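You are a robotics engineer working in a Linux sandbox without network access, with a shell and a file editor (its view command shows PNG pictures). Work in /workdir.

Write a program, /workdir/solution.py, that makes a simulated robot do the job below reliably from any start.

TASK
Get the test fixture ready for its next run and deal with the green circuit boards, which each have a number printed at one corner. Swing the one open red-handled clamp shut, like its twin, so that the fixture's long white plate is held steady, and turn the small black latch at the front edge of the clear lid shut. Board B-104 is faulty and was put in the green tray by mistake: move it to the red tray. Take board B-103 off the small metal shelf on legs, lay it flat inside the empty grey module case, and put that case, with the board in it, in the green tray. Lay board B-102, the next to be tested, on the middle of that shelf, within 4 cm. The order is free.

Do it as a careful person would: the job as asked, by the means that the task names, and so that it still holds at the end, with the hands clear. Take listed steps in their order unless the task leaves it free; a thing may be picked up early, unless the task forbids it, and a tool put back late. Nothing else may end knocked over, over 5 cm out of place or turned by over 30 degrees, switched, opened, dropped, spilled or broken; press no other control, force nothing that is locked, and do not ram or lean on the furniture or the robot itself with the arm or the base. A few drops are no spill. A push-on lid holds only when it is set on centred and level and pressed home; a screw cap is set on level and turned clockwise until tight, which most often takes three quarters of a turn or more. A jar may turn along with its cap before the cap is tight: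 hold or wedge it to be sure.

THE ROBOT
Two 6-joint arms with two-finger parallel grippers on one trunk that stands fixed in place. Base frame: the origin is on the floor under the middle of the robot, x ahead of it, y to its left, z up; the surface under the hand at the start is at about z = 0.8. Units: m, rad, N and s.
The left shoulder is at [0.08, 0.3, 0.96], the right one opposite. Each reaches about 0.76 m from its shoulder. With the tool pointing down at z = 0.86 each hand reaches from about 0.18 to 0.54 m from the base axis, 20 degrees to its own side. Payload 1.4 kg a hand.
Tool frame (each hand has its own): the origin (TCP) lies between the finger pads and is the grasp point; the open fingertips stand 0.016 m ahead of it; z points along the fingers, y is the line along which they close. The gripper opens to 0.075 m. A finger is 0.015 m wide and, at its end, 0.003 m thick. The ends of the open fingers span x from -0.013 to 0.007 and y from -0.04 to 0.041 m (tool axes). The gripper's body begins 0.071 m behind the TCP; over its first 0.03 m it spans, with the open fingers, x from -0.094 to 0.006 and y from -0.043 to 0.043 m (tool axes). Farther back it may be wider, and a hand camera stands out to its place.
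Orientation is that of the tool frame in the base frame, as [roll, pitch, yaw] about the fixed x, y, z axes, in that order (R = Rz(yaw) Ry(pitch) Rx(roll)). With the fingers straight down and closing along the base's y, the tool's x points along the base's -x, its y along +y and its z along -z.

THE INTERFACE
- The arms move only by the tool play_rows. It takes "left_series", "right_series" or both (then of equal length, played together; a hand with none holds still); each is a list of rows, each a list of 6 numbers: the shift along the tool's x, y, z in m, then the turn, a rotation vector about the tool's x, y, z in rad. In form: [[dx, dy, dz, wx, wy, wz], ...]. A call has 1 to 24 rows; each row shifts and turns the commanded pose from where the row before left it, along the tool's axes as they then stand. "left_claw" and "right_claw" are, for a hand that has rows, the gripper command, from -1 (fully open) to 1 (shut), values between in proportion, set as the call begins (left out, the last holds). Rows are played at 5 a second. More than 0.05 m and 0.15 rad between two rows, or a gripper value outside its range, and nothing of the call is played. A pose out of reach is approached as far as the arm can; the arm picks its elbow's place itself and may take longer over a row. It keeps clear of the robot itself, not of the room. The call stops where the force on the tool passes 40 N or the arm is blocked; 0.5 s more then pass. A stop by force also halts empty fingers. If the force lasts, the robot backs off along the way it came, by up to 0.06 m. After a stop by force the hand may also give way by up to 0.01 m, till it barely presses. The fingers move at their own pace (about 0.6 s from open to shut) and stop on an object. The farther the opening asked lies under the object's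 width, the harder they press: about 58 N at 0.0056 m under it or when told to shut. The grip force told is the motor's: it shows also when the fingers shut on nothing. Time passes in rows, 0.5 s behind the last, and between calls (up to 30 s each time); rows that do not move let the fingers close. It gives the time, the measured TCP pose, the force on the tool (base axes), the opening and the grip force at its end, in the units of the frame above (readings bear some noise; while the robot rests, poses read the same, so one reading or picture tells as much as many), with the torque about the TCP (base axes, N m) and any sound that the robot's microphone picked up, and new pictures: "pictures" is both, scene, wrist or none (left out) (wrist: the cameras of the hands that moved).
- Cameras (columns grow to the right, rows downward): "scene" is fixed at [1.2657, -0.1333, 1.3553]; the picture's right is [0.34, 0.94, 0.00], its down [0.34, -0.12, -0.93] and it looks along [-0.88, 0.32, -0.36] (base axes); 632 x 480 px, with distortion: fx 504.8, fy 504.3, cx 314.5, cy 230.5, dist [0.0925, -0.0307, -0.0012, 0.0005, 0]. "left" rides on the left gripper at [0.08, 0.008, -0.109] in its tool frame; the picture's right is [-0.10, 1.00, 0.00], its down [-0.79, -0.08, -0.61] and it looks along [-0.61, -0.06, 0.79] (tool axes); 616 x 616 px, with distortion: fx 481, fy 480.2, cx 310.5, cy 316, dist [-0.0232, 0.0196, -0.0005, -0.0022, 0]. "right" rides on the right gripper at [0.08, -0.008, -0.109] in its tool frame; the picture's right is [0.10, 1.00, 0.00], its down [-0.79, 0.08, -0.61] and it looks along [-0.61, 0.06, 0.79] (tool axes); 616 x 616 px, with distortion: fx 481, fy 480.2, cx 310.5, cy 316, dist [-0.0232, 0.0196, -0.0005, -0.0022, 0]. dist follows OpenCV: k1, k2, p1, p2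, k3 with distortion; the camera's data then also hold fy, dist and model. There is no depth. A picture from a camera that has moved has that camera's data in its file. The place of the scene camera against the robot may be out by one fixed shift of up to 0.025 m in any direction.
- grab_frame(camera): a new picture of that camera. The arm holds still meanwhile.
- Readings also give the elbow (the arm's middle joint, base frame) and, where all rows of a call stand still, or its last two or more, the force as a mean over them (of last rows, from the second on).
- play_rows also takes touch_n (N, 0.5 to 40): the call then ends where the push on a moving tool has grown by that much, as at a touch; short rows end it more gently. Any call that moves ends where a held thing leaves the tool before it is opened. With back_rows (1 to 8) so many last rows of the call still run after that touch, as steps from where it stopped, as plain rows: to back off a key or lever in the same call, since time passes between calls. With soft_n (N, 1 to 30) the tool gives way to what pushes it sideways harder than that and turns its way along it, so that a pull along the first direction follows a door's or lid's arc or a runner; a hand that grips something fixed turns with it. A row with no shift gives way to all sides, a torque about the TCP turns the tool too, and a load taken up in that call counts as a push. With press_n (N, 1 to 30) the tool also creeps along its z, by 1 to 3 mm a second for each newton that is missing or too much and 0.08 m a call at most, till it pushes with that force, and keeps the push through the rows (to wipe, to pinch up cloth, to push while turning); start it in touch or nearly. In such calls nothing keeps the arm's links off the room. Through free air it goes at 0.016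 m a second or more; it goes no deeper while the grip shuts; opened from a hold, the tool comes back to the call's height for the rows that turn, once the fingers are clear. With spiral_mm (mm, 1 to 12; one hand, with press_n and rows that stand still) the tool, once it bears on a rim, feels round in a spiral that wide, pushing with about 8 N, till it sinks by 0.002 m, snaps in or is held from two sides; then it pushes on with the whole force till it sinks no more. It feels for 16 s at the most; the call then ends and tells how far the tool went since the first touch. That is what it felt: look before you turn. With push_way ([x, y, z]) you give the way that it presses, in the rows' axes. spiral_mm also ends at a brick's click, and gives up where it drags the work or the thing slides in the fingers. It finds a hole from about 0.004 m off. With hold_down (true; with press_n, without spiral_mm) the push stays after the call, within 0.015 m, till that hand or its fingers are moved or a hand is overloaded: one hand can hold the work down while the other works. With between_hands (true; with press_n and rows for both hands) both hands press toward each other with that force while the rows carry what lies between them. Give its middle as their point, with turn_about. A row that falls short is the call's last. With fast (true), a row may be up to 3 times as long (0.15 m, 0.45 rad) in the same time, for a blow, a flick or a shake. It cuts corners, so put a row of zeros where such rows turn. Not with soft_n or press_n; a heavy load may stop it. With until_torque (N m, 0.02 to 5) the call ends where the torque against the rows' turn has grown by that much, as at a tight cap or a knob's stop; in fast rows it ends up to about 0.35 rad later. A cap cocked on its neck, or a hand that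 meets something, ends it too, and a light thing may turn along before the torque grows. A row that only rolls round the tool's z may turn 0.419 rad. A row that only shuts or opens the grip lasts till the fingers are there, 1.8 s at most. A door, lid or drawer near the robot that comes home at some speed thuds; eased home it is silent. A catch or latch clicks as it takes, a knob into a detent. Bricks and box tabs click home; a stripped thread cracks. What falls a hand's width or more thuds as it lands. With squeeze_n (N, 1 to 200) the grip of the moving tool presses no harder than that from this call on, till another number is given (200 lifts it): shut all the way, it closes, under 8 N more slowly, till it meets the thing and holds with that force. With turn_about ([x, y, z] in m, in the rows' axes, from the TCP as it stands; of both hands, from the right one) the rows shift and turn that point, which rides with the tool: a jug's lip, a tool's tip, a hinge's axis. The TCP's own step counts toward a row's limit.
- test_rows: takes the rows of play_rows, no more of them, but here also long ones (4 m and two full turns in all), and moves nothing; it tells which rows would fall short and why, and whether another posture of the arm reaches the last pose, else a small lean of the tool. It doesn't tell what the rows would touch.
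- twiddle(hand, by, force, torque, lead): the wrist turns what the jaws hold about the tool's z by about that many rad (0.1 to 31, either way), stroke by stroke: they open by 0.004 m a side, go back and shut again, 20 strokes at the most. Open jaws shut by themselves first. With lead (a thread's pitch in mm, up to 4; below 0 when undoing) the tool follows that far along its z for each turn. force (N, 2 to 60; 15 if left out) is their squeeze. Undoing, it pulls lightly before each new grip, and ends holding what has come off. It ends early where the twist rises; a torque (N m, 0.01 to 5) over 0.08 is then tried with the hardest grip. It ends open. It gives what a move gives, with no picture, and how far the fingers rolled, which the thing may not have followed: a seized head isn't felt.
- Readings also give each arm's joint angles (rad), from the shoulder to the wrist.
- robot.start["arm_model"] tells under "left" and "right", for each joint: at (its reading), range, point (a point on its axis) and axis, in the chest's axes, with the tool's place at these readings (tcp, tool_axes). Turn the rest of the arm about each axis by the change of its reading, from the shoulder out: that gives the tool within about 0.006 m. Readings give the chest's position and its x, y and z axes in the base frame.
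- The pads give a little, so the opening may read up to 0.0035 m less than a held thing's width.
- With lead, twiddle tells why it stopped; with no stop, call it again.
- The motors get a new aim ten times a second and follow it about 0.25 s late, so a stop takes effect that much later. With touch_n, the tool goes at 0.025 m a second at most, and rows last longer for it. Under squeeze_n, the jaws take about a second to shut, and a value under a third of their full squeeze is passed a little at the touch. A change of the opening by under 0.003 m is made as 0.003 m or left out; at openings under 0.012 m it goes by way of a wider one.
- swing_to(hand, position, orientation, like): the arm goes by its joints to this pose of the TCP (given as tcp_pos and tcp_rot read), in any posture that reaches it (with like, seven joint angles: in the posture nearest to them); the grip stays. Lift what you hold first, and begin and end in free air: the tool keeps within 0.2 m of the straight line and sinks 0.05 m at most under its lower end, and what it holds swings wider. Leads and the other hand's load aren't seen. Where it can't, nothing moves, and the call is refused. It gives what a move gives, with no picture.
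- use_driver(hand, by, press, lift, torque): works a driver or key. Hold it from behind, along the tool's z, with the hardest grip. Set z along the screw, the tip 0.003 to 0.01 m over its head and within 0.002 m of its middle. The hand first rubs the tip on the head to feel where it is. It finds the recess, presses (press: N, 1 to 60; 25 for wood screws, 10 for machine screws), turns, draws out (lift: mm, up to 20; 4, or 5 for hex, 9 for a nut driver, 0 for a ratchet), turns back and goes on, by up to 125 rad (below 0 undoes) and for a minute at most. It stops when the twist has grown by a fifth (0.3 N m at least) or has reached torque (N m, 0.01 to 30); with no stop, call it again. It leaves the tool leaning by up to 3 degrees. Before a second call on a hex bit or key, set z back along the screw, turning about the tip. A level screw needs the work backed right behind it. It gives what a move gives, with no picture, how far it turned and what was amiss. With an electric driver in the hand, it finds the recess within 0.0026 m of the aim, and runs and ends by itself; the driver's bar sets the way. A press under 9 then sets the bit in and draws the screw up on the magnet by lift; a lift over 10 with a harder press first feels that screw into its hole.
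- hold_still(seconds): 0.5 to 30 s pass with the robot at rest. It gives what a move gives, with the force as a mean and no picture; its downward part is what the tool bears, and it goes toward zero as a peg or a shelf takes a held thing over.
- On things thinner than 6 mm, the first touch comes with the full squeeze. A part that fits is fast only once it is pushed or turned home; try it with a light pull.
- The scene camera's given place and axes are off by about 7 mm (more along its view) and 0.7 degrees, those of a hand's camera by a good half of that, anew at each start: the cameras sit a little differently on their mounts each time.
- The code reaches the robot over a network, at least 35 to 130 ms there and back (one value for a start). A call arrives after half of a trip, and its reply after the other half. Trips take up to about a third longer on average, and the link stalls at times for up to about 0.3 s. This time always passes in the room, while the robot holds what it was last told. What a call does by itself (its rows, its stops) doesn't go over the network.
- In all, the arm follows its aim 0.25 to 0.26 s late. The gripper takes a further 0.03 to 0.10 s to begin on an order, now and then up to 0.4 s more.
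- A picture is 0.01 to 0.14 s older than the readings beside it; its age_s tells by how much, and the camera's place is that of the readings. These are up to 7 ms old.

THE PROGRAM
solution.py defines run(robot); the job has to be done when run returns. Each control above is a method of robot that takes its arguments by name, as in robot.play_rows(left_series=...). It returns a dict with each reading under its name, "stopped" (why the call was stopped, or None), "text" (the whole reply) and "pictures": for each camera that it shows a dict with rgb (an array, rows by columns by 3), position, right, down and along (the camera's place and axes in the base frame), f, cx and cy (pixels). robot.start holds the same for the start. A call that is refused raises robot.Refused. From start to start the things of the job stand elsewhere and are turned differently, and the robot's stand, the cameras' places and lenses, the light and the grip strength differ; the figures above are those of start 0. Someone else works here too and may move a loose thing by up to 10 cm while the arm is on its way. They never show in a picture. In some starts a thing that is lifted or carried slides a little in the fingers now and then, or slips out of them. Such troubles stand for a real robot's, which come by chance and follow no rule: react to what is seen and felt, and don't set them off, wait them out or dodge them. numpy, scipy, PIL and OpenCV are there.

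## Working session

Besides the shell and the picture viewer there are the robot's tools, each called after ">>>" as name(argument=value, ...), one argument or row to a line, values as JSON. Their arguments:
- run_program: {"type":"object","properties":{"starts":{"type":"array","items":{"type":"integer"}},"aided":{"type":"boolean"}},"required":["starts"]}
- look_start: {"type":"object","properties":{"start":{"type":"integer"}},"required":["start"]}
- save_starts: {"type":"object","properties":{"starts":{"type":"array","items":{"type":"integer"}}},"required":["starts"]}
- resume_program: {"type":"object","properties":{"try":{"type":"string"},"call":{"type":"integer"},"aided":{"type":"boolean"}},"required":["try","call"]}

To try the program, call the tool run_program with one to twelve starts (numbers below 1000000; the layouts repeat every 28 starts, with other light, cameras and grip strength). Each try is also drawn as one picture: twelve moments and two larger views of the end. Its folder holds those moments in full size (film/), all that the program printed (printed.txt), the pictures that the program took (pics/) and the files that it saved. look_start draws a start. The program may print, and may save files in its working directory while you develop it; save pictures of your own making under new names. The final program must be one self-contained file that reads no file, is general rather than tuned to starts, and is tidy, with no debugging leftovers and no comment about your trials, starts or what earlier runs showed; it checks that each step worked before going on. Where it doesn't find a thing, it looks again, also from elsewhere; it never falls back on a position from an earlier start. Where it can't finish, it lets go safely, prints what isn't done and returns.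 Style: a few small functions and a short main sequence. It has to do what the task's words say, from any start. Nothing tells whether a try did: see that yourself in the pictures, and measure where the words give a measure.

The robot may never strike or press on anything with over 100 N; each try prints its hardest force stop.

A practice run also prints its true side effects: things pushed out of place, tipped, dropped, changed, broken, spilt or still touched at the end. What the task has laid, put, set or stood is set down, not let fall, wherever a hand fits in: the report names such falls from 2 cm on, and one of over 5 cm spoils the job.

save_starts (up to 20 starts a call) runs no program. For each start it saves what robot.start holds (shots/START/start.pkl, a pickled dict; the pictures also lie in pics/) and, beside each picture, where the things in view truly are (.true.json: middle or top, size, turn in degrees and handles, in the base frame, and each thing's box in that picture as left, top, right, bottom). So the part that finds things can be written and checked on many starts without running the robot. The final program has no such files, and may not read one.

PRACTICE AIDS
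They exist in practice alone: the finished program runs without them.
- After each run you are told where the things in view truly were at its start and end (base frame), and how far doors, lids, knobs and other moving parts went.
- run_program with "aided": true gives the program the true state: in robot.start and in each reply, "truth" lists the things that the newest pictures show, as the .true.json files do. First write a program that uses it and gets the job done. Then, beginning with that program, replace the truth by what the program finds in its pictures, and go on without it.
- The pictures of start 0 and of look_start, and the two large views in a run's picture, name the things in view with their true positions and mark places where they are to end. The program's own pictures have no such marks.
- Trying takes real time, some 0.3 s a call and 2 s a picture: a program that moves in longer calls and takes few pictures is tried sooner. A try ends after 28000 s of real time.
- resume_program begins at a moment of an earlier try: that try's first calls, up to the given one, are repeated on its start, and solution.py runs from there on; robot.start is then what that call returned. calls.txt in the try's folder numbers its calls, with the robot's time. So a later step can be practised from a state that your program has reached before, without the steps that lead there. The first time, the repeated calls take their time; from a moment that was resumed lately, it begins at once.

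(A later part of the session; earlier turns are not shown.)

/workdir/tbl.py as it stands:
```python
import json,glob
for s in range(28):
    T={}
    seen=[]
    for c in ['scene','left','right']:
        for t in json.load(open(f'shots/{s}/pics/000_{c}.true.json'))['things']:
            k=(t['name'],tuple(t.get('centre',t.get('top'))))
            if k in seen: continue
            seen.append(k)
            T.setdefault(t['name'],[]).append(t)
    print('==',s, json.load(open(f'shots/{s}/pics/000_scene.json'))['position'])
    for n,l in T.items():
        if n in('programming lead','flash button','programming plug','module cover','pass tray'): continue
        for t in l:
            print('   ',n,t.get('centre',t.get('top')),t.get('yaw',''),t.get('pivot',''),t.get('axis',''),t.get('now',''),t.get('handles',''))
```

```bash
cd /workdir; ls; ls dev src runs; cat build.py; cat src/p0.py; cat src/p1.py
```

```text
__pycache__
build.py
dev
pics
py
runs
shots
solution.py
src
start0
tbl.py
v
dev:
R.pkl
cal0.pkl
cal11.pkl
cal12.pkl
cam.py
dims.py
e1.py
e2.py
e3.py
kin0.py
mont.py
p0.py
p1.py
sight.pkl
t1.py
t10.py
t11.py
t12.py
t13.py
t14.py
t15.py
t16.py
t17.py
t18.py
t2.py
t3.py
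t4.py
t5.py
t6.py
t7.py
t8.py
t9.py
u.py

runs:
003_start0
004_start11
004_start12
005_start1
005_start13
005_start2
005_start3
005_start35
005_start4
005_start44
005_start8

src:
p0.py
p1.py
p2.py
p3.py
"""build.py [dev files...]: joins src/p*.py into solution.py; with dev files, keeps #DEV lines and appends them."""
import sys,glob,re
dev=sys.argv[1:]; out=[]
for f in sorted(glob.glob('/workdir/src/p?.py'))+[f'/workdir/dev/{d}.py' for d in dev]:
    L=[l for l in open(f).read().split('\n') if not re.match(r'from (p\d|u) import \*',l) and (dev or not l.rstrip().endswith('#DEV'))]
    out.append('\n'.join(L).strip('\n'))
open('/workdir/solution.py','w').write('\n\n\n'.join(out)+'\n')
import py_compile; py_compile.compile('/workdir/solution.py',doraise=True); print(sum(o.count('\n')+3 for o in out),'lines')
from collections import namedtuple
from itertools import accumulate

import cv2
import numpy as np
from scipy.optimize import least_squares
from scipy.spatial.transform import Rotation

inv = np.linalg.inv
norm = np.linalg.norm
DEG = np.pi / 180


def pose(xyz=(0, 0, 0), rot=None):
    """Homogeneous transform(s) from position(s) and rotation vector(s)."""
    xyz, rot = np.broadcast_arrays(np.asarray(xyz, float), np.zeros(3) if rot is None else rot)
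    T = np.zeros(xyz.shape[:-1] + (4, 4))
    T[..., :3, :3] = Rotation.from_rotvec(rot.reshape(-1, 3).copy()).as_matrix().reshape(xyz.shape + (3,))
    T[..., :3, 3], T[..., 3, 3] = xyz, 1
    return T


def turn(axis, angle):
    """Turn(s) about the x, y or z axis (0, 1, 2)."""
    i, j = (axis + 1) % 3, (axis + 2) % 3
    T = np.tile(np.eye(4), np.shape(angle) + (1, 1))
    T[..., i, i] = T[..., j, j] = np.cos(angle)
    T[..., j, i], T[..., i, j] = np.sin(angle), -np.sin(angle)
    return T


def shift(x=0., y=0., z=0.):
    T = np.eye(4)
    T[:3, 3] = x, y, z
    return T


def six(T):
    """Position and rotation vector of a transform."""
    rot = Rotation.from_matrix(T[..., :3, :3].reshape(-1, 3, 3)).as_rotvec()
    return np.concatenate([T[..., :3, 3], rot.reshape(T.shape[:-2] + (3,))], -1)


def apply(T, points):
    return np.asarray(points, float) @ np.swapaxes(T[..., :3, :3], -1, -2) + (T[..., None, :3, 3] if T.ndim > 2 else T[:3, 3])


def aim(azimuth, tilt, roll=0.):
    """Tool orientation: leaning from straight down by tilt toward azimuth, rolled about the fingers."""
    return turn(2, azimuth) @ turn(1, np.pi - np.asarray(tilt)) @ turn(2, roll)


def at(xyz, T):
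    T = np.array(T)
    T[..., :3, 3] = xyz
    return T
from p0 import *

TABLE, SHELF_TOP = 0.8, 0.961


def pieces(ring, length):
    """Both ends (m) of the pieces of a level rectangle (x0, x1, y0, y1, z in mm)."""
    x0, x1, y0, y1, z = ring[:5]
    corners = np.array([(x0, y0, z), (x1, y0, z), (x1, y1, z), (x0, y1, z), (x0, y0, z)], float)
    cuts = np.vstack([np.linspace(a, b, int(norm(b - a) / length) + 1, endpoint=False) for a, b in zip(corners, corners[1:])])
    return np.stack([cuts, np.roll(cuts, -1, 0)], 1) / 1000


class Shape:
    """A thing's boxes (x0, x1, y0, y1, z0, z1) and level rectangles of edges (x0, x1, y0, y1, z), in mm.

    The first rectangle is its outline; a sixth number, 1 or -1, keeps only the near or the far edges.
    Further rectangles are named by the colour that lies along them.
    """

    def __init__(self, boxes, rings, piece=12.3, **colours):
        self.boxes = np.array(boxes, float).reshape(-1, 3, 2) / 1000
        self.half, self.height = np.array(rings[0][1:4:2]) / 1000, rings[0][4] / 1000
        self.ends = np.vstack([pieces(ring, piece) for ring in rings])
        self.facing = np.vstack([np.cross(np.diff(pieces(ring, piece), axis=1)[:, 0], (0, 0, sum(ring[5:]))) for ring in rings])
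        self.flips = turn(2, np.array([0, np.pi] if len(colours) > 1 else [0]))
        self.colours = {name: pieces(ring, piece / 2)[:, 0] for name, ring in colours.items()}

    def hides(self, T, points):
        """Whether the shape at T lies between the camera and each point (all in the camera's frame)."""
        eye = inv(T)[:3, 3]
        ray = (apply(inv(T), points) - eye)[:, None, :, None] + 1e-12
        t = np.sort((self.boxes + (2e-4, -2e-4) - eye[:, None]) / ray, -1)
        enter, leave = t[..., 0].max(-1), t[..., 1].min(-1)
        return ((enter < leave) & (enter < 1) & (leave > 0)).any(1)


def centred(x, y, *rest):
    return (-x, x, -y, y, *rest)


def walls(x, y, inner_x, inner_y, z):
    return [(-x, x, -y, -inner_y, 0, z), (-x, x, inner_y, y, 0, z), (-x, -inner_x, -y, y, 0, z), (inner_x, x, -y, y, 0, z)]


CAN, CONNECTOR, LABEL = (-12.9, 32.9, -25.9, 13.9), (-12.3, 22.2, 21.8, 32.3), (-44.8, -10, -34.2, -24.3)
BOARD = Shape([centred(47, 36, 0, 2), (*CAN, 2, 17.1), (*CONNECTOR, 2, 10.4), (-40, -21, 12, 20, 2, 11)],
              [centred(47, 36, 2, -1), centred(47, 36, 0, 1), (*CAN, 17.1), (*CAN, 2), (*CONNECTOR, 10.4), (*CONNECTOR, 2), (*LABEL, 2.2)],
              green=centred(43, 33, 2), pale=(-4, 24, -17, 5, 17))
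SOCKET = (52.5, 69, -13, 13)
CASE_BOXES = walls(52.2, 41.1, 49, 38, 14.5) + [centred(52.2, 41.1, 0, 1.8), (*SOCKET, 0, 13.5)]
CASE_RINGS = [centred(52.2, 41.1, 14.5), centred(52.2, 41.1, 0, 1), centred(49, 38, 14.5), (*SOCKET, 13.5), (*SOCKET, 0, 1)]
CASE = Shape(CASE_BOXES, CASE_RINGS + [centred(49, 38, 1.8)], pale=centred(30, 20, 2), dark=(56, 67, -11, 11, 13.5))
FULL_CASE = Shape(CASE_BOXES + [centred(33, 26, 0, 19)], CASE_RINGS, green=centred(43, 32, 4), dark=(56, 67, -11, 11, 13.5))
SHELF = Shape([centred(64, 63.6, -7.5, 0)], [centred(64, 63.6, 0), centred(64, 63.6, -7.5, 1)], 14, pale=centred(57, 57, 0))
TRAY_BOXES = walls(84.7, 74.5, 80.8, 70.9, 21.5)
TRAY_RINGS = [centred(84.7, 74.5, 21.5, -1), centred(84.7, 74.5, 0, 1), centred(80.8, 70.9, 21.5, 1), centred(80.8, 70.9, 3.4)]
GREEN_TRAY, RED_TRAY = (Shape(TRAY_BOXES, TRAY_RINGS, 16.3, **{colour: centred(76, 66, 15)}) for colour in ("green", "red"))


def sample(image, uv):
    flat = uv.astype(np.float32).reshape(len(uv), -1, 2)
    values = cv2.remap(image, flat[..., 0], flat[..., 1], cv2.INTER_LINEAR, borderMode=cv2.BORDER_REPLICATE)
    return values.reshape(uv.shape[:-1] + image.shape[2:])


class Picture:
    """An undistorted picture of a hand's camera, with the state of the arm that took it."""

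    def __init__(self, data, arm):
        self.K = np.array([[data["f"], 0, data["cx"]], [0, data["fy"], data["cy"]], [0, 0, 1]])
        self.rgb = cv2.undistort(data["rgb"], self.K, np.array(data["dist"])).astype(np.float32)
        self.tone = np.sqrt(cv2.GaussianBlur(self.rgb, (0, 0), 0.7) / 255 + 0.02)
        self.arm, self.q, self.gap = arm, arm.q, arm.gap
        self.mask_hand()

    def camera(self):
        return self.arm.camera(self.q)

    def project(self, points):
        return points[..., :2] / np.maximum(points[..., 2:], 0.01) * np.diag(self.K)[:2] + self.K[:2, 2]

    def mask_hand(self):
        """Mark what the hand leaves free, and balance the colours on the bright part of that."""
        self.free = np.pad(np.ones(np.subtract(self.rgb.shape[:2], 10), np.float32), 5)
        for side in (-1, 1):
            finger = [(x, side * (self.gap / 2 + y), z) for x0, y1, z in [(-.008, .004, .017), (-.094, .027, -.06)]
                      for x in (x0, .007) for y in (0, y1)]
            body = [(x, side * y, z) for x in (-.094, .007) for y in (-.01, .07) for z in (-.06, -.085)]
            for part in (finger, body):
                hull = cv2.convexHull(self.project(apply(inv(self.arm.lens()), part)).astype(np.int32))
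                cv2.fillConvexPoly(self.free, hull, 0)
                cv2.polylines(self.free, [hull], True, 0, 6)
        pixels = self.rgb[self.free > 0][::20]
        self.white = np.median(pixels[pixels.min(1) >= np.percentile(pixels.min(1), 70)], 0)

    def shows(self, shape, T):
        """Whether a fair share of the shape at T (camera frame) has the colours that it should have."""
        for colour, points in shape.colours.items():
            uv = self.project(apply(T, points))
            seen = (sample(self.free, uv) > 0.5) & ~shape.hides(T, apply(T, points))
            if coloured(sample(self.rgb, uv)[seen] / self.white, colour).sum() < 0.3 * seen.sum() - 0.5:
                return False
        return True


def coloured(rgb, colour):
    r, g, b = np.moveaxis(rgb + 0.02, -1, 0)
    red, green, dark = r > 1.5 * g, g > 1.13 * np.sqrt(r * b), r + g + b < 1.25
    return {"red": red, "green": green, "dark": dark, "pale": ~(red | green | dark)}[colour]


def edge_contrasts(pic, shape, T, others, reach):
    """For each edge piece in view: the contrast across it, and how it moves (px) with the shape's pose."""
    mid = shape.ends.mean(1)
    a, b = (apply(T, shape.ends[:, i]) for i in (0, 1))
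    seen = (((inv(T)[:3, 3] - mid) * shape.facing).sum(1) >= 0) & (norm(pic.project(b) - pic.project(a), axis=1) > 3)
    for points in (0.9 * a + 0.1 * b, 0.1 * a + 0.9 * b):
        seen &= (sample(pic.free, pic.project(points)) > 0.9) & ~shape.hides(T, points)
        for other, where in others:
            seen &= ~other.hides(where, points)
    if seen.sum() < 0.2 * len(seen):
        return None, None
    a, b, mid = pic.project(a[seen]), pic.project(b[seen]), mid[seen]
    normal = (b - a)[:, ::-1] * (1, -1) / norm(b - a, axis=1)[:, None]
    along = a[:, None] + (b - a)[:, None] * np.linspace(0.1, 0.9, 9)[:, None]
    across = np.arange(-reach - 0.5, reach + 1, 0.5)
    tone = sample(pic.tone, along[:, :, None] + normal[:, None, None] * across[:, None]).mean(1)
    moved = pic.project(apply(T @ pose(np.eye(6)[:, :3] * 1e-5, np.eye(6)[:, 3:] * 1e-5), mid))
    pic.dbg = (a, b)  #DEV
    return norm(tone[:, 2:] - tone[:, :-2], axis=2), ((moved - pic.project(apply(T, mid))) * normal).sum(2).T / 1e-5


def edge_peaks(contrast):
    """Strength (0 to 1) and offset (px) of each local maximum of the contrast."""
    left, mid, right = contrast[:, :-2], contrast[:, 1:-1], contrast[:, 2:]
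    strength = np.where((mid > left) & (mid >= right), mid ** 2 / (mid ** 2 + 0.012 ** 2), 0)
    offset = np.arange(mid.shape[1]) - (mid.shape[1] - 1) / 2 + 0.5 * (left - right) / np.minimum(left - 2 * mid + right, -1e-9)
    return strength, np.where(strength > 0, offset / 2, 99)


def likely_step(strength, J, off, spread, width):
    """The change of pose that lays the most edge pieces on peaks, by ever narrower random tries."""
    rng, mean, cov = np.random.default_rng(0), np.zeros(6), np.diag(spread * width) ** 2
    near = np.lib.stride_tricks.sliding_window_view(np.pad(strength, ((0, 0), (12, 12))), 25, 1)
    for blur in np.array((3, 2.5, 2, 1.5, 1.2, 1, 0.8)) * max(width, 0.6):
        table = (near * np.exp(-0.5 * (np.arange(-12, 13) / 2 / blur) ** 2)).max(-1)
        tries = rng.multivariate_normal(mean, cov, 1500)
        column = np.clip(np.rint(2 * tries @ J.T).astype(int) + table.shape[1] // 2, 0, table.shape[1] - 1)
        score = table[np.arange(len(J)), column].sum(1) - 0.3 * (((tries + off) / spread) ** 2).sum(1)
        best = tries[np.argsort(-score)[:40]]
        mean, cov = best[:10].mean(0), np.cov(best.T) * 1.3
    return mean


Fit = namedtuple("Fit", "score pose information share")
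NO_FIT = Fit(0, None, None, 0)


def fit_edges(pic, shape, guess, spread, others=()):
    """The shape's pose in the camera's frame near the guess; the score is the share of its edges that were found."""
    T, spread = guess, np.array(spread)
    for width, blur in ((1, 0), (0.3, 0), (0, 1.5), (0, 1), (0, 0.7), (0, 0.7)):
        contrast, J = edge_contrasts(pic, shape, T, others, 30 if width else 12)
        if J is None:
            return NO_FIT
        (strength, offsets), off = edge_peaks(contrast), six(inv(guess) @ T)
        if width:
            step = likely_step(strength, J, off, spread, width)
        else:
            weight = strength * np.exp(-0.5 * (offsets / blur) ** 2)
            offset, weight = offsets[np.arange(len(J)), weight.argmax(1)], weight.max(1)
            information = 4 * J.T @ (J * weight[:, None])
            step = np.linalg.solve(information + np.diag(spread ** -2), 4 * J.T @ (weight * offset) - off / spread ** 2)
        T = T @ pose(step[:3], step[3:])
    pic.dbgw = weight  #DEV
    chance = np.mean([(strength * np.exp(-0.5 * ((offsets - aside) / blur) ** 2)).max(1) for aside in (-10, -8, -6, -4, 4, 6, 8, 10)])
    score = (weight.mean() - chance) / (1 - chance) * pic.shows(shape, T)
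    return Fit(score, T, information + np.diag([0.05 ** -2] * 3 + [0.5 ** -2] * 3), len(J) / len(shape.ends))


def outline_places(pic, shape, z):
    """Likely places for the shape on a surface at height z, from its outline in views from above."""
    camera, cell, found = pic.camera(), shape.half[0] / 19, []
    ray = camera[:3, :3] @ (0, -0.15, 1)
    centre = camera[:3, 3] + ray * np.clip((z - camera[2, 3]) / min(ray[2], -0.1), 0, 0.6)
    x, y = np.mgrid[-0.28:0.28:cell, -0.28:0.28:cell]
    grid = np.stack([x, y, 0 * x + shape.height], -1)
    nx, ny = np.rint(shape.half / cell).astype(int)
    for yaw in np.arange(0, 180, 6) * DEG:
        frame = shift(*centre[:2], z) @ turn(2, yaw)
        uv = pic.project(apply(inv(camera) @ frame, grid))
        view, free = sample(pic.tone, uv), cv2.erode(sample(pic.free, uv), None)
        gx, gy = (cv2.transform(cv2.Sobel(view, -1, *d) ** 2, np.ones((1, 3))) for d in ((0, 1), (1, 0)))
        sides = []
        for across, along, axis, n, size in ((gx, gy, 0, nx, (2 * ny, 1)), (gy, gx, 1, ny, (1, 2 * nx))):
            line = cv2.blur(np.where(free > 0.9, across / (across + 6 * along + 0.01), 0.25), size)
            line = cv2.dilate(line, np.ones((3, 1) if axis == 0 else (1, 3)))
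            sides += [np.roll(line, n, axis), np.roll(line, -n, axis)]
        score = np.prod(sides, 0) * free
        for i, j in np.argwhere((score == cv2.dilate(score, np.ones((21, 21)))) & (score > 0.02)):
            found.append((score[i, j], frame @ shift(*grid[i, j, :2])))
    places = []
    for _, T in sorted(found, key=lambda f: -f[0]):
        if len(places) < 4 and not any(alike(T, P, 0.015, 0.15) for P in places) and any(pic.shows(shape, inv(camera) @ T @ flip) for flip in shape.flips):
            places.append(T)
    return places


def alike(A, B, distance, angle):
    return norm(A[:3, 3] - B[:3, 3]) < distance and norm(six(inv(A) @ B)[3:]) < angle


def search(pic, shape, z, spread, others=()):
    """The fits of the shape on a surface at about height z, the best first."""
    fits = [fit_edges(pic, shape, inv(pic.camera()) @ place @ flip, spread, others) for place in outline_places(pic, shape, z) for flip in shape.flips]
    return sorted((fit for fit in fits if fit.score > 0.35), key=lambda f: -f.score)
```

```bash
cd /workdir; cat src/p2.py; cat src/p3.py
```

```text
from p1 import *

ERRORS = np.array([.01, .02, .02, .04, .04, .04, .01, .005, .005, .005, .02, .002, .002, .002, .003, .007, .007, .007])
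BACKLASH = np.array([.002, 0, 0, 0, .0014, 0])
LAG = 0.005 + BACKLASH


class Arm:
    """One arm: its kinematics, corrected by the errors found so far, and its moves.

    Joints: azimuth, three pitches, wrist yaw, roll. Errors: joint offsets, base shift and turn, hand shift, camera turn.
    """

    def __init__(self, robot, side):
        self.robot, self.side, self.errors, self.lag, self.held = robot, side, np.zeros(len(ERRORS)), np.zeros(6), None
        model, chest, real = robot.start["arm_model"][side], robot.start["chest position"], [0, 1, 3, 4, 5, 6]
        p, axis = np.array(model["point"])[real] + chest, np.array(model["axis"])[real]
        s = np.sign(axis[0, 2])
        self.sign, self.zero = np.array([s, 1, 1, 1, s, s]), np.array([0, 0, 0, 0, np.pi / 2, 0])
        self.limits = np.sort((np.array(model["range"])[real] - self.zero[:, None]) * self.sign[:, None])
        wrist, q = p[5] + axis[5] * ((p[4] - p[5]) @ axis[5]), self.angles(model["at"])
        self.base = np.r_[p[0, :2], p[1, 2]]
        self.length = [norm(b - a) for a, b in zip([self.base, *p[1:4]], [*p[1:4], wrist])]
        self.bend = q[1] + q[2] - np.arccos((p[3, 2] - p[2, 2]) / self.length[2])
        self.hand = shift(*np.array(model["tool_axes"]) @ (np.add(model["tcp"], chest) - wrist))
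        self.q = self.angles(robot.start[side + "_joint angles"])
        self.read(robot.start)
        data = robot.start["pictures"][side]
        axes = Rotation.from_matrix(np.c_[data["right"], data["down"], data["along"]])
        self.mount = inv(self.tool()) @ pose(data["position"], axes.as_rotvec())

    def angles(self, reading):
        return (np.array(reading)[[0, 1, 3, 4, 5, 6]] - self.zero) * self.sign

    def read(self, reply):
        motors = self.angles(reply[self.side + "_joint angles"])
        self.q, self.gap = np.clip(self.q, motors - BACKLASH, motors + BACKLASH), reply[self.side + "_finger_gap"]

    def frames(self, q, errors=None):
        """Frames of elbow, wrist pitch, wrist centre and tool at these joint readings."""
        errors, (l0, l1, l2, l3) = self.errors if errors is None else errors, self.length
        q = np.moveaxis(q + errors[..., :6], -1, 0)
        shoulder = pose(self.base + errors[..., 6:9], errors[..., 9:12]) @ turn(2, q[0]) @ shift(x=l0) @ turn(1, q[1])
        elbow = shoulder @ shift(z=l1) @ turn(1, q[2] - self.bend)
        pitch = elbow @ shift(z=l2) @ turn(1, q[3] + self.bend)
        wrist = pitch @ shift(z=l3) @ turn(0, q[4])
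        return elbow, pitch, wrist, wrist @ turn(2, q[5]) @ self.hand @ pose(errors[..., 12:15])

    def tool(self):
        return self.frames(self.q)[-1]

    def lens(self, errors=None):
        """The camera in the tool's frame."""
        return pose(rot=(self.errors if errors is None else errors)[..., 15:]) @ self.mount

    def camera(self, q, errors=None):
        return self.frames(q, errors)[-1] @ self.lens(errors)

    def solve(self, T):
        """Joint readings for tool pose(s), and the reach in m that is left (below zero: can't be reached)."""
        l0, l1, l2, l3 = self.length
        T = inv(pose(self.base + self.errors[6:9], self.errors[9:12])) @ T @ inv(self.hand @ pose(self.errors[12:15]))
        w = T[..., :3, 3]
        azimuth = np.arctan2(w[..., 1], w[..., 0])
        R = turn(2, -azimuth) @ T
        pitch = np.arctan2(R[..., 0, 2], R[..., 2, 2]) % (2 * np.pi)
        r, z = np.hypot(w[..., 0], w[..., 1]) - l0 - l3 * np.sin(pitch), w[..., 2] - l3 * np.cos(pitch)
        d = np.hypot(r, z)
        elbow = np.arccos(np.clip((d * d - l1 * l1 - l2 * l2) / (2 * l1 * l2), -1, 1))
        upper = np.arctan2(r, z) - np.arctan2(l2 * np.sin(elbow), l1 + l2 * np.cos(elbow))
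        q = np.stack([azimuth, upper, elbow + self.bend, pitch - upper - elbow - self.bend,
                      -np.arcsin(np.clip(R[..., 1, 2], -1, 1)), np.arctan2(R[..., 1, 0], R[..., 1, 1])], -1) - self.errors[:6]
        play = np.minimum(q - self.limits[:, 0], self.limits[:, 1] - q).min(-1)
        return q, np.minimum(l1 + l2 - d, 0.1 * play)

    def between(self, A, B, step=0.03):
        """Poses from A to B, on an arc about the shoulder and turning evenly."""
        ends = np.array([A, B])[:, :3, 3] - self.base
        ends = np.c_[np.arctan2(ends[:, 1], ends[:, 0]), np.hypot(ends[:, 0], ends[:, 1]), ends[:, 2]]
        start = turn(2, -ends[0, 0]) @ A
        rot, way = six(inv(start) @ turn(2, -ends[1, 0]) @ B)[3:], ends[1] - ends[0]
        rows = int(max(norm(way * (ends[:, 1].max(), 1, 1)), 0.25 * (norm(rot) + abs(way[0]))) / step) + 1
        t = np.arange(1, rows + 1)[:, None] / rows
        azimuth, r, z = (ends[0] + t * way).T
        return at(self.base + np.c_[r * np.cos(azimuth), r * np.sin(azimuth), z], turn(2, azimuth) @ start @ pose(rot=t * rot))

    def play(self, rows, **options):
        reply = self.robot.play_rows(**{self.side + "_series": np.asarray(rows).tolist()}, **options)
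        self.read(reply)
        return reply

    def follow(self, poses, **options):
        """Move through the poses, each joint aimed a little ahead against its friction; returns why it stopped, if it did."""
        for first in range(0, len(poses), 22):
            path = np.vstack([self.q, self.solve(poses[first:first + 22])[0]])
            lags = list(accumulate(np.diff(path, axis=0), lambda lag, dq: np.clip(lag + 3 * dq, -LAG, LAG), initial=self.lag))
            aims, self.lag = self.frames(path + lags, 0 * ERRORS)[-1], lags[-1]
            rows = six(inv(aims[:-1]) @ aims[1:])
            parts = np.maximum(norm(rows[:, :3], axis=1) / 0.048, norm(rows[:, 3:], axis=1) / 0.145)
            stopped = self.play(np.vstack([rows / np.maximum(parts, 1)[:, None], np.zeros((2, 6))]), **options)["stopped"]
            if stopped:
                return stopped

    def go(self, T, step=0.03, **options):
        return self.follow(self.between(self.tool(), T, step), **options)

    def picture(self):
        return Picture(self.robot.grab_frame(camera=self.side)["pictures"][self.side], self)

    def find_fingertips(self, pics):
        """Shift the camera's mount so that the open fingertips lie where the pictures show them."""
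        brightest, seen = np.max([pic.rgb.mean(2) for pic in pics], 0), []
        tips = apply(inv(self.mount), [(0.006, side * (self.gap / 2 + 0.0015), 0.016) for side in (-1, 1)])
        for u, v in pics[0].project(tips).astype(int):
            window = brightest[v - 45:v + 70, u - 45:u + 45]
            dark = window < (np.percentile(window[-20:], 10) + np.median(window[:20])) / 2
            labels = cv2.connectedComponents(dark.astype(np.uint8))[1]
            rows, columns = np.nonzero(labels == np.bincount(labels[-1], dark[-1]).argmax())
            top = rows < rows.min() + 6
            seen.append((u - 45 + columns[top].mean(), v - 48.2 + rows[top].mean()))
        fit = least_squares(lambda t: (pics[0].project(tips - t) - seen).ravel(), np.zeros(3))
        if np.abs(fit.fun).max() < 3 and norm(fit.x) < 0.025:
            self.mount = self.mount @ shift(*fit.x)
        for pic in pics:
            pic.mask_hand()
from p2 import *

WIDE, NEAR = [.005, .005, .008, .04, .04, .04], [.004, .004, .002, .008, .008, .04]
Sighting = namedtuple("Sighting", "arm q thing pose whitening")


class Thing:
    """A thing where it lies now, with how surely (m) its height is known."""

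    def __init__(self, shape, where, slack=0.0005):
        self.shape, self.pose, self.height, self.slack = shape, where, where[2, 3], slack


def levelled(T, z=None):
    return shift(*T[:2, 3], T[2, 3] if z is None else z) @ turn(2, np.arctan2(T[1, 0] - T[0, 1], T[0, 0] + T[1, 1]))


def sighting(pic, thing, fit):
    noise = inv(fit.information) + np.diag([0.0005 + 0.002 * fit.pose[2, 3]] * 3 + [0.004] * 3) ** 2
    return Sighting(pic.arm, pic.q, thing, fit.pose, np.linalg.cholesky(inv(noise)).T)


def calibrate(sightings, doubts=(4, 3)):
    """Fit the arms' errors and the things' poses to all sightings; the odd ones out count for less."""
    n, arms, things = len(ERRORS), *(list(dict.fromkeys(getattr(s, key) for s in sightings)) for key in ("arm", "thing"))
    cuts = np.cumsum([0] + [n] * len(arms) + [6] * len(things))
    slot = {item: np.arange(a, b) for item, a, b in zip(arms + things, cuts, cuts[1:])}
    nudge = np.eye(n + 7)[:, 1:] * 1e-6
    nudged = pose(nudge[:, n:n + 3], nudge[:, n + 3:])
    for doubt in doubts if sightings else ():
        weights = np.concatenate([ERRORS ** -2] * len(arms) + [np.array([1, 1, t.slack, 10 * t.slack, 10 * t.slack, 10]) ** -2 for t in things])
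        H = np.diag(weights)
        g = weights * np.concatenate([arm.errors for arm in arms] + [six(inv(levelled(t.pose, t.height)) @ t.pose) for t in things])
        for s in sightings:
            r = six(inv(s.arm.camera(s.q, s.arm.errors + nudge[:, :n]) @ s.pose) @ s.thing.pose @ nudged) @ s.whitening.T
            J, weight, index = (r[1:] - r[0]) / 1e-6, 1 / (1 + r[0] @ r[0] / doubt ** 2), np.r_[slot[s.arm], slot[s.thing]]
            H[np.ix_(index, index)] += weight * J @ J.T
            g[index] += weight * J @ r[0]
        step = -np.linalg.solve(H, g)
        for arm in arms:
            arm.errors = arm.errors + step[slot[arm]]
        for thing in things:
            thing.pose = thing.pose @ pose(*step[slot[thing]].reshape(2, 3))


def blockers(pic, things, but=None):
    """What may hide an edge, in the camera's frame."""
    held = [(pic.arm.held.shape, inv(pic.arm.lens()) @ pic.arm.held.pose)] if pic.arm.held else []
    return held + [(thing.shape, inv(pic.camera()) @ thing.pose) for thing in things if thing is not but]


def fit_near(pic, thing, things):
    """The thing's fit where it is thought to be; a fit that strays from there counts as a miss."""
    guess = inv(pic.camera()) @ thing.pose
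    if not 0.05 < guess[2, 3] < 0.62:
        return NO_FIT
    fit = fit_edges(pic, thing.shape, guess, NEAR, blockers(pic, things, thing))
    return fit if fit.pose is None or alike(guess, fit.pose, 0.008 + 0.015 * guess[2, 3], 0.1) else fit._replace(score=0)


def locate(pics, shape, z, things=()):
    """Where the shape lies flat at height z: the places that the pictures vote for, the surest first."""
    votes = []
    for pic in pics:
        for fit in search(pic, shape, z, NEAR, blockers(pic, things)):
            T = pic.camera() @ fit.pose
            if abs(T[2, 3] - z) < 0.012 and T[2, 2] > 0.997:
                votes.append(((fit.score - 0.3) * fit.share, pic, levelled(T, z)))
    same = 4 // len(shape.flips) ** 2 if shape is SHELF else 2 // len(shape.flips)

    def support(T):
        agree = [(vote, pic) for vote, pic, other in votes if any(alike(T @ turn(2, 2 * np.pi * k / same), other, 0.025, 0.15) for k in range(same))]
        return sum({pic: vote for vote, pic in sorted(agree, key=lambda a: a[0])}.values())

    places = []
    for vote, _, T in sorted(votes, key=lambda v: -support(v[2]) - v[0]):
        places += [] if any(alike(T, other, 0.05, 4) for other in places) else [T]
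    locate.dbg = [support(T) for T in places]  #DEV
    return places


def calibrate_on_boards(pics):
    """A first calibration, from the boards that the pictures show at about the table's height."""
    boards, sightings = [], []
    for pic in pics:
        for fit in search(pic, BOARD, TABLE, WIDE):
            place = levelled(pic.camera() @ fit.pose, TABLE + 0.002)
            if fit.score > 0.55 and fit.share > 0.42:
                boards += [] if any(alike(b.pose, place, 0.07, 0.3) for b in boards) else [Thing(BOARD, place, 0.002)]
                sightings.append(sighting(pic, min(boards, key=lambda b: norm(b.pose - place)), fit))
    calibrate(sightings, (100, 30, 10, 5, 3, 3))
    return sightings
```

```bash
cd /workdir; cat dev/u.py; cat dev/e3.py; cat dev/t18.py
```

```text
import sys,json,pickle,time,glob; sys.path.insert(0,'/workdir/src'); sys.path.append('/workdir/dev')
from p1 import *
from mont import mont
np.set_printoptions(precision=2,suppress=True,linewidth=200)
def tcp(d,s): return pose(d[s+'_tcp_pos'],Rotation.from_euler('xyz',d[s+'_tcp_rot']).as_rotvec())
def campose(data): return pose(data['position'],Rotation.from_matrix(np.c_[data['right'],data['down'],data['along']]).as_rotvec())
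def draw(pic,im=None):
    im=pic.rgb[...,::-1].astype(np.uint8).copy() if im is None else im
    for a,b,w in zip(*pic.dbg,pic.dbgw): cv2.line(im,tuple((a*16).astype(int)),tuple((b*16).astype(int)),(0,int(255*w),255-int(255*w)),1,cv2.LINE_AA,4)
    return im
def things_of(st):
    out=[]
    for c in('scene','left','right'):
        for t in json.load(open(f'/workdir/shots/{st%28}/pics/000_{c}.true.json'))['things']:
            if not any(t['name']==o['name'] and t.get('centre')==o.get('centre') for o in out): out.append(t)
    return out
def truth_poses(things):
    P={}; g=[t for t in things if t['name']=='pass tray']
    for t in things:
        n=t['name']
        if n=='grey module case': P['case']=pose(t['centre'][:2]+[t['foot_top_z'][0]],[0,0,(t['yaw']+90)*DEG])@shift(-.0085)
        if n in('pass tray','reject tray'): P['green tray' if n[0]=='p' else 'red tray']=pose(t['centre'][:2]+[.8],[0,0,(t['yaw']+90)*DEG])
        if n=='pick-off shelf': P['shelf']=shift(*t['top'])@shift(y=-.011)
        if n=='circuit board':
            z=t['foot_top_z'][0]; P['B-103' if z>.9 else 'B-104' if z>.802 else 'B-102']=pose(t['centre'][:2]+[z],[0,0,t['yaw']*DEG])
    return P
from p2 import *
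class Fake:
    def __init__(s,start): s.start=start
def load(st,run='005'):
    D=pickle.load(open(f'/workdir/runs/{run}_start{st}/log.pkl','rb')); arms={s:Arm(Fake(D['start']),s) for s in('left','right')}
    return D,arms
import pickle
def run(robot):
    np.set_printoptions(precision=2,suppress=True,linewidth=150)
    log=[]; arms=[Arm(robot,s) for s in('left','right')]
    tr=robot.start['truth']; tr=tr['things'] if isinstance(tr,dict) else tr
    rng=np.random.default_rng(2)
    def shot(a,tag):
        d=robot.grab_frame(camera=a.side)['pictures'][a.side]; log.append(dict(tag=tag,side=a.side,q=a.q,gap=a.gap,data=d,lag=a.lag))
    def polar(a,az,r,z,tilt):
        az=-np.sign(a.base[1])*az*DEG
        return at((a.base[0]+r*np.cos(az),a.base[1]+r*np.sin(az),z),aim(az,tilt*DEG))
    def go(a,T):
        P=a.between(a.tool(),T); m=a.solve(P)[1].min(); s=a.follow(P)
        if s or m<0: print('stop',s,m)
        return (a.tool()[:3,3]-T[:3,3])*1000
    for a in arms: go(a,polar(a,-25,.2,1.03,15))
    for a in arms:
        for v in [(-15,.16,1.02,12),(20,.16,1.02,12),(55,.16,1.02,12),(55,.2,1.07,21),(25,.2,1.07,21),(-5,.2,1.07,21),(0,.22,1.12,31),(35,.22,1.12,31),(35,.2,1.16,42),(0,.2,1.16,42)]:
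            e=go(a,polar(a,*v)); shot(a,'survey')
        for n,name in enumerate(('lid latch','console-side clamp lever','pick-off shelf')):
            t=[t for t in tr if t['name']==name]
            if not t: continue
            c=np.array(t[0].get('centre',t[0].get('top'))); cand=[]
            for it in range(1500):
                rad=np.arctan2(*(c-a.base)[1::-1]); dist=rng.uniform(.17,.34)
                R=aim(rad+rng.uniform(-.6,.6),rng.uniform(10,60)*DEG)
                T=at(c-apply(R@a.mount,np.array([0,-.3,1])*dist),R)
                if a.solve(T)[1]>.008 and T[2,3]>1.03 and (T@a.mount)[2,3]>1.04: cand.append((dist,T))
            cand.sort(key=lambda c:c[0])
            for dist,T in cand[:1]:
                go(a,T); shot(a,name)
        go(a,polar(a,-25,.2,1.03,15))
    pickle.dump(dict(log=log,start={k:v for k,v in robot.start.items()}),open('log.pkl','wb'))
from u import *
from p3 import *
from multiprocessing import Pool
cv2.setNumThreads(1)
def job(st):
    D,arms=load(st); P=truth_poses(things_of(st)); pics=[]; out=[]; t0=time.time()
    for l in D['log']:
        if l['tag'] in('survey','pick-off shelf'): a=arms[l['side']]; a.q=l['q']; a.gap=l['gap']; pics.append(Picture(l['data'],a)); pics[-1].tag=l['tag']
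    for a in arms.values(): a.find_fingertips([p for p in pics if p.arm is a])
    S=calibrate_on_boards([p for p in pics if p.tag=='survey']); out.append(f"== {st} sightings {[sum(s.arm is a for s in S) for a in arms.values()]} {time.time()-t0:.0f}s")
    out[-1]+=str([(t.pose[:2,3],sum(s.thing is t for s in S)) for t in dict.fromkeys(s.thing for s in S)]).replace('array','')
    for shape,z,names in((GREEN_TRAY,.8,['green tray']),(RED_TRAY,.8,['red tray']),(CASE,.8,['case']),(SHELF,.961,['shelf'])):
        F=locate(pics if z<.9 else [p for p in pics if p.q[1:4].sum()<2.7],shape,z); m=names[0]; line=f'{m:10s}'
        for T,sup in zip(F[:3],locate.dbg):
            e=six(inv(P[m])@T) if m in P else np.zeros(6); per=90 if m=='shelf' else 180 if 'tray' in m else 360
            line+=f" | {sup:.2f} d={norm(e[:3])*1000:.0f} y={(e[5]/DEG+per/2)%per-per/2:.0f}"
        out.append(line)
    return '\n'.join(out)+f' {time.time()-t0:.0f}s'
if __name__=='__main__': print('\n'.join(Pool(2).map(job,(1,2,3,4,8,13,35,44),1)))
```

View /workdir/start0/pics/000_scene.png

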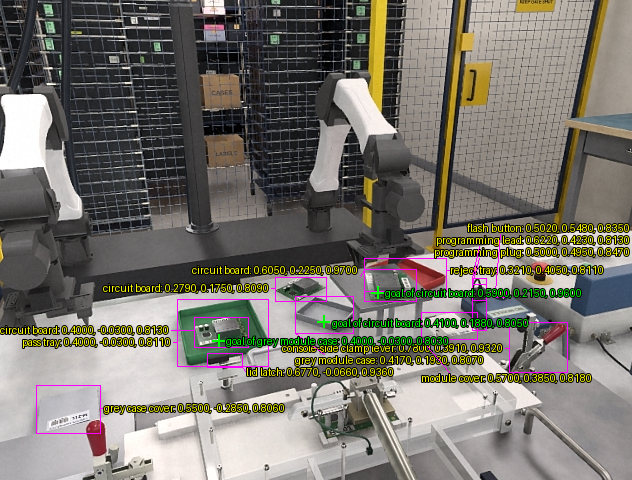

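```bash
cd /workdir; ./py tbl.py 2>&1 | head -40; ls runs/005_start4 runs/005_start4/film; cat dev/mont.py; cat py
```

```text
== 0 [1.2657, -0.1333, 1.3553]
    console-side clamp lever [0.78, 0.391, 0.932]  [0.78, 0.346, 0.9] [-1.0, 0.0, 0.0] 58.0 [[0.78, 0.406, 0.941]]
    lid latch [0.677, -0.066, 0.936]  [0.678, -0.065, 0.891] [0.0, 0.0, 1.0] 90.0 [[0.677, -0.073, 0.94]]
    circuit board [0.4, -0.03, 0.813] 90.0    
    circuit board [0.605, 0.225, 0.97] -19.0    
    circuit board [0.279, 0.175, 0.809] 115.0    
    grey module case [0.417, 0.193, 0.807] -50.0    
    green tray [0.4, -0.03, 0.803] 90.0    
    pick-off shelf [0.59, 0.226, 0.961] 90.0    
    reject tray [0.321, 0.405, 0.811] 18.0    
    grey case cover [0.55, -0.285, 0.806] 94.0    
    electronics module [0.562, 0.385, 0.81] 93.0    
== 1 [0.2857, -0.2471, 1.8455]
    console-side clamp lever [0.83, 0.241, 0.932]  [0.83, 0.196, 0.9] [-1.0, 0.0, 0.0] 58.0 [[0.83, 0.256, 0.941]]
    lid latch [0.727, -0.216, 0.936]  [0.728, -0.215, 0.891] [0.0, 0.0, 1.0] 90.0 [[0.727, -0.223, 0.94]]
    circuit board [0.45, -0.18, 0.813] 90.0    
    circuit board [0.627, 0.056, 0.97] 5.0    
    circuit board [0.318, 0.0, 0.809] 12.0    
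    red tray [0.381, 0.285, 0.803] -116.0    
    grey module case [0.457, 0.021, 0.807] 99.0    
    green tray [0.45, -0.18, 0.803] 90.0    
    pick-off shelf [0.64, 0.076, 0.961] 90.0    
    reject tray [0.381, 0.285, 0.811] -116.0    
    electronics module [0.612, 0.235, 0.81] 93.0    
    emergency stop button [0.56, 0.485, 0.886]   [0.0, 0.0, -1.0] 0.0 [[0.56, 0.485, 0.888]]
== 2 [1.4812, -0.4938, 1.4105]
    console-side clamp lever [0.78, 0.091, 0.932]  [0.78, 0.046, 0.9] [-1.0, 0.0, 0.0] 58.0 [[0.78, 0.106, 0.941]]
    lid latch [0.677, -0.366, 0.936]  [0.678, -0.365, 0.891] [0.0, 0.0, 1.0] 90.0 [[0.677, -0.373, 0.94]]
    circuit board [0.4, -0.33, 0.813] 90.0    
    circuit board [0.615, -0.077, 0.97] 2.0    
    circuit board [0.268, -0.143, 0.809] -166.0    
    grey module case [0.42, -0.121, 0.807] 158.0    
    green tray [0.4, -0.33, 0.803] 90.0    
    pick-off shelf [0.59, -0.074, 0.961] 90.0    
    emergency stop button [0.51, 0.335, 0.886]   [0.0, 0.0, -1.0] 0.0 [[0.51, 0.335, 0.888]]
    reset button [0.505, 0.425, 0.867]   [0.0, 0.0, -1.0] -0.0 [[0.505, 0.425, 0.871]]
    start button [0.505, 0.465, 0.867]   [0.0, 0.0, -1.0] -0.0 [[0.505, 0.465, 0.871]]
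    electronics module [0.312, 0.5, 0.81] 90.0    
== 3 [2.2844, -0.8328, 1.864]
    console-side clamp lever [0.78, -0.009, 0.932]  [0.78, -0.054, 0.9] [-1.0, 0.0, 0.0] 58.0 [[0.78, 0.006, 0.941]]
runs/005_start4:
calls.txt
film
film.png
log.pkl
pics
printed.txt
solution.py

runs/005_start4/film:
00_0s.png
01_6s.png
02_12s.png
03_23s.png
04_30s.png
05_36s.png
06_41s.png
07_47s.png
08_53s.png
09_66s.png
10_72s.png
11_74s.png
import cv2,numpy as np,sys
def mont(ims,cols=3,size=None,out='v/a.png',labels=None):
    ims=[cv2.imread(i) if isinstance(i,str) else i.copy() for i in ims]
    if size is None: size=ims[0].shape[1::-1]
    ims=[cv2.resize(i,size,interpolation=cv2.INTER_AREA if i.shape[1]>size[0] else cv2.INTER_CUBIC) for i in ims]
    if labels:
        for i,l in zip(ims,labels): cv2.putText(i,str(l),(4,16),0,.5,(0,255,255),1,cv2.LINE_AA)
    while len(ims)%cols: ims.append(np.zeros_like(ims[0]))
    cv2.imwrite(out,np.vstack([np.hstack(ims[i:i+cols]) for i in range(0,len(ims),cols)]))
#!/bin/bash
cd /workdir; OMP_NUM_THREADS=1 OPENBLAS_NUM_THREADS=1 python3 -W ignore "$@"
```

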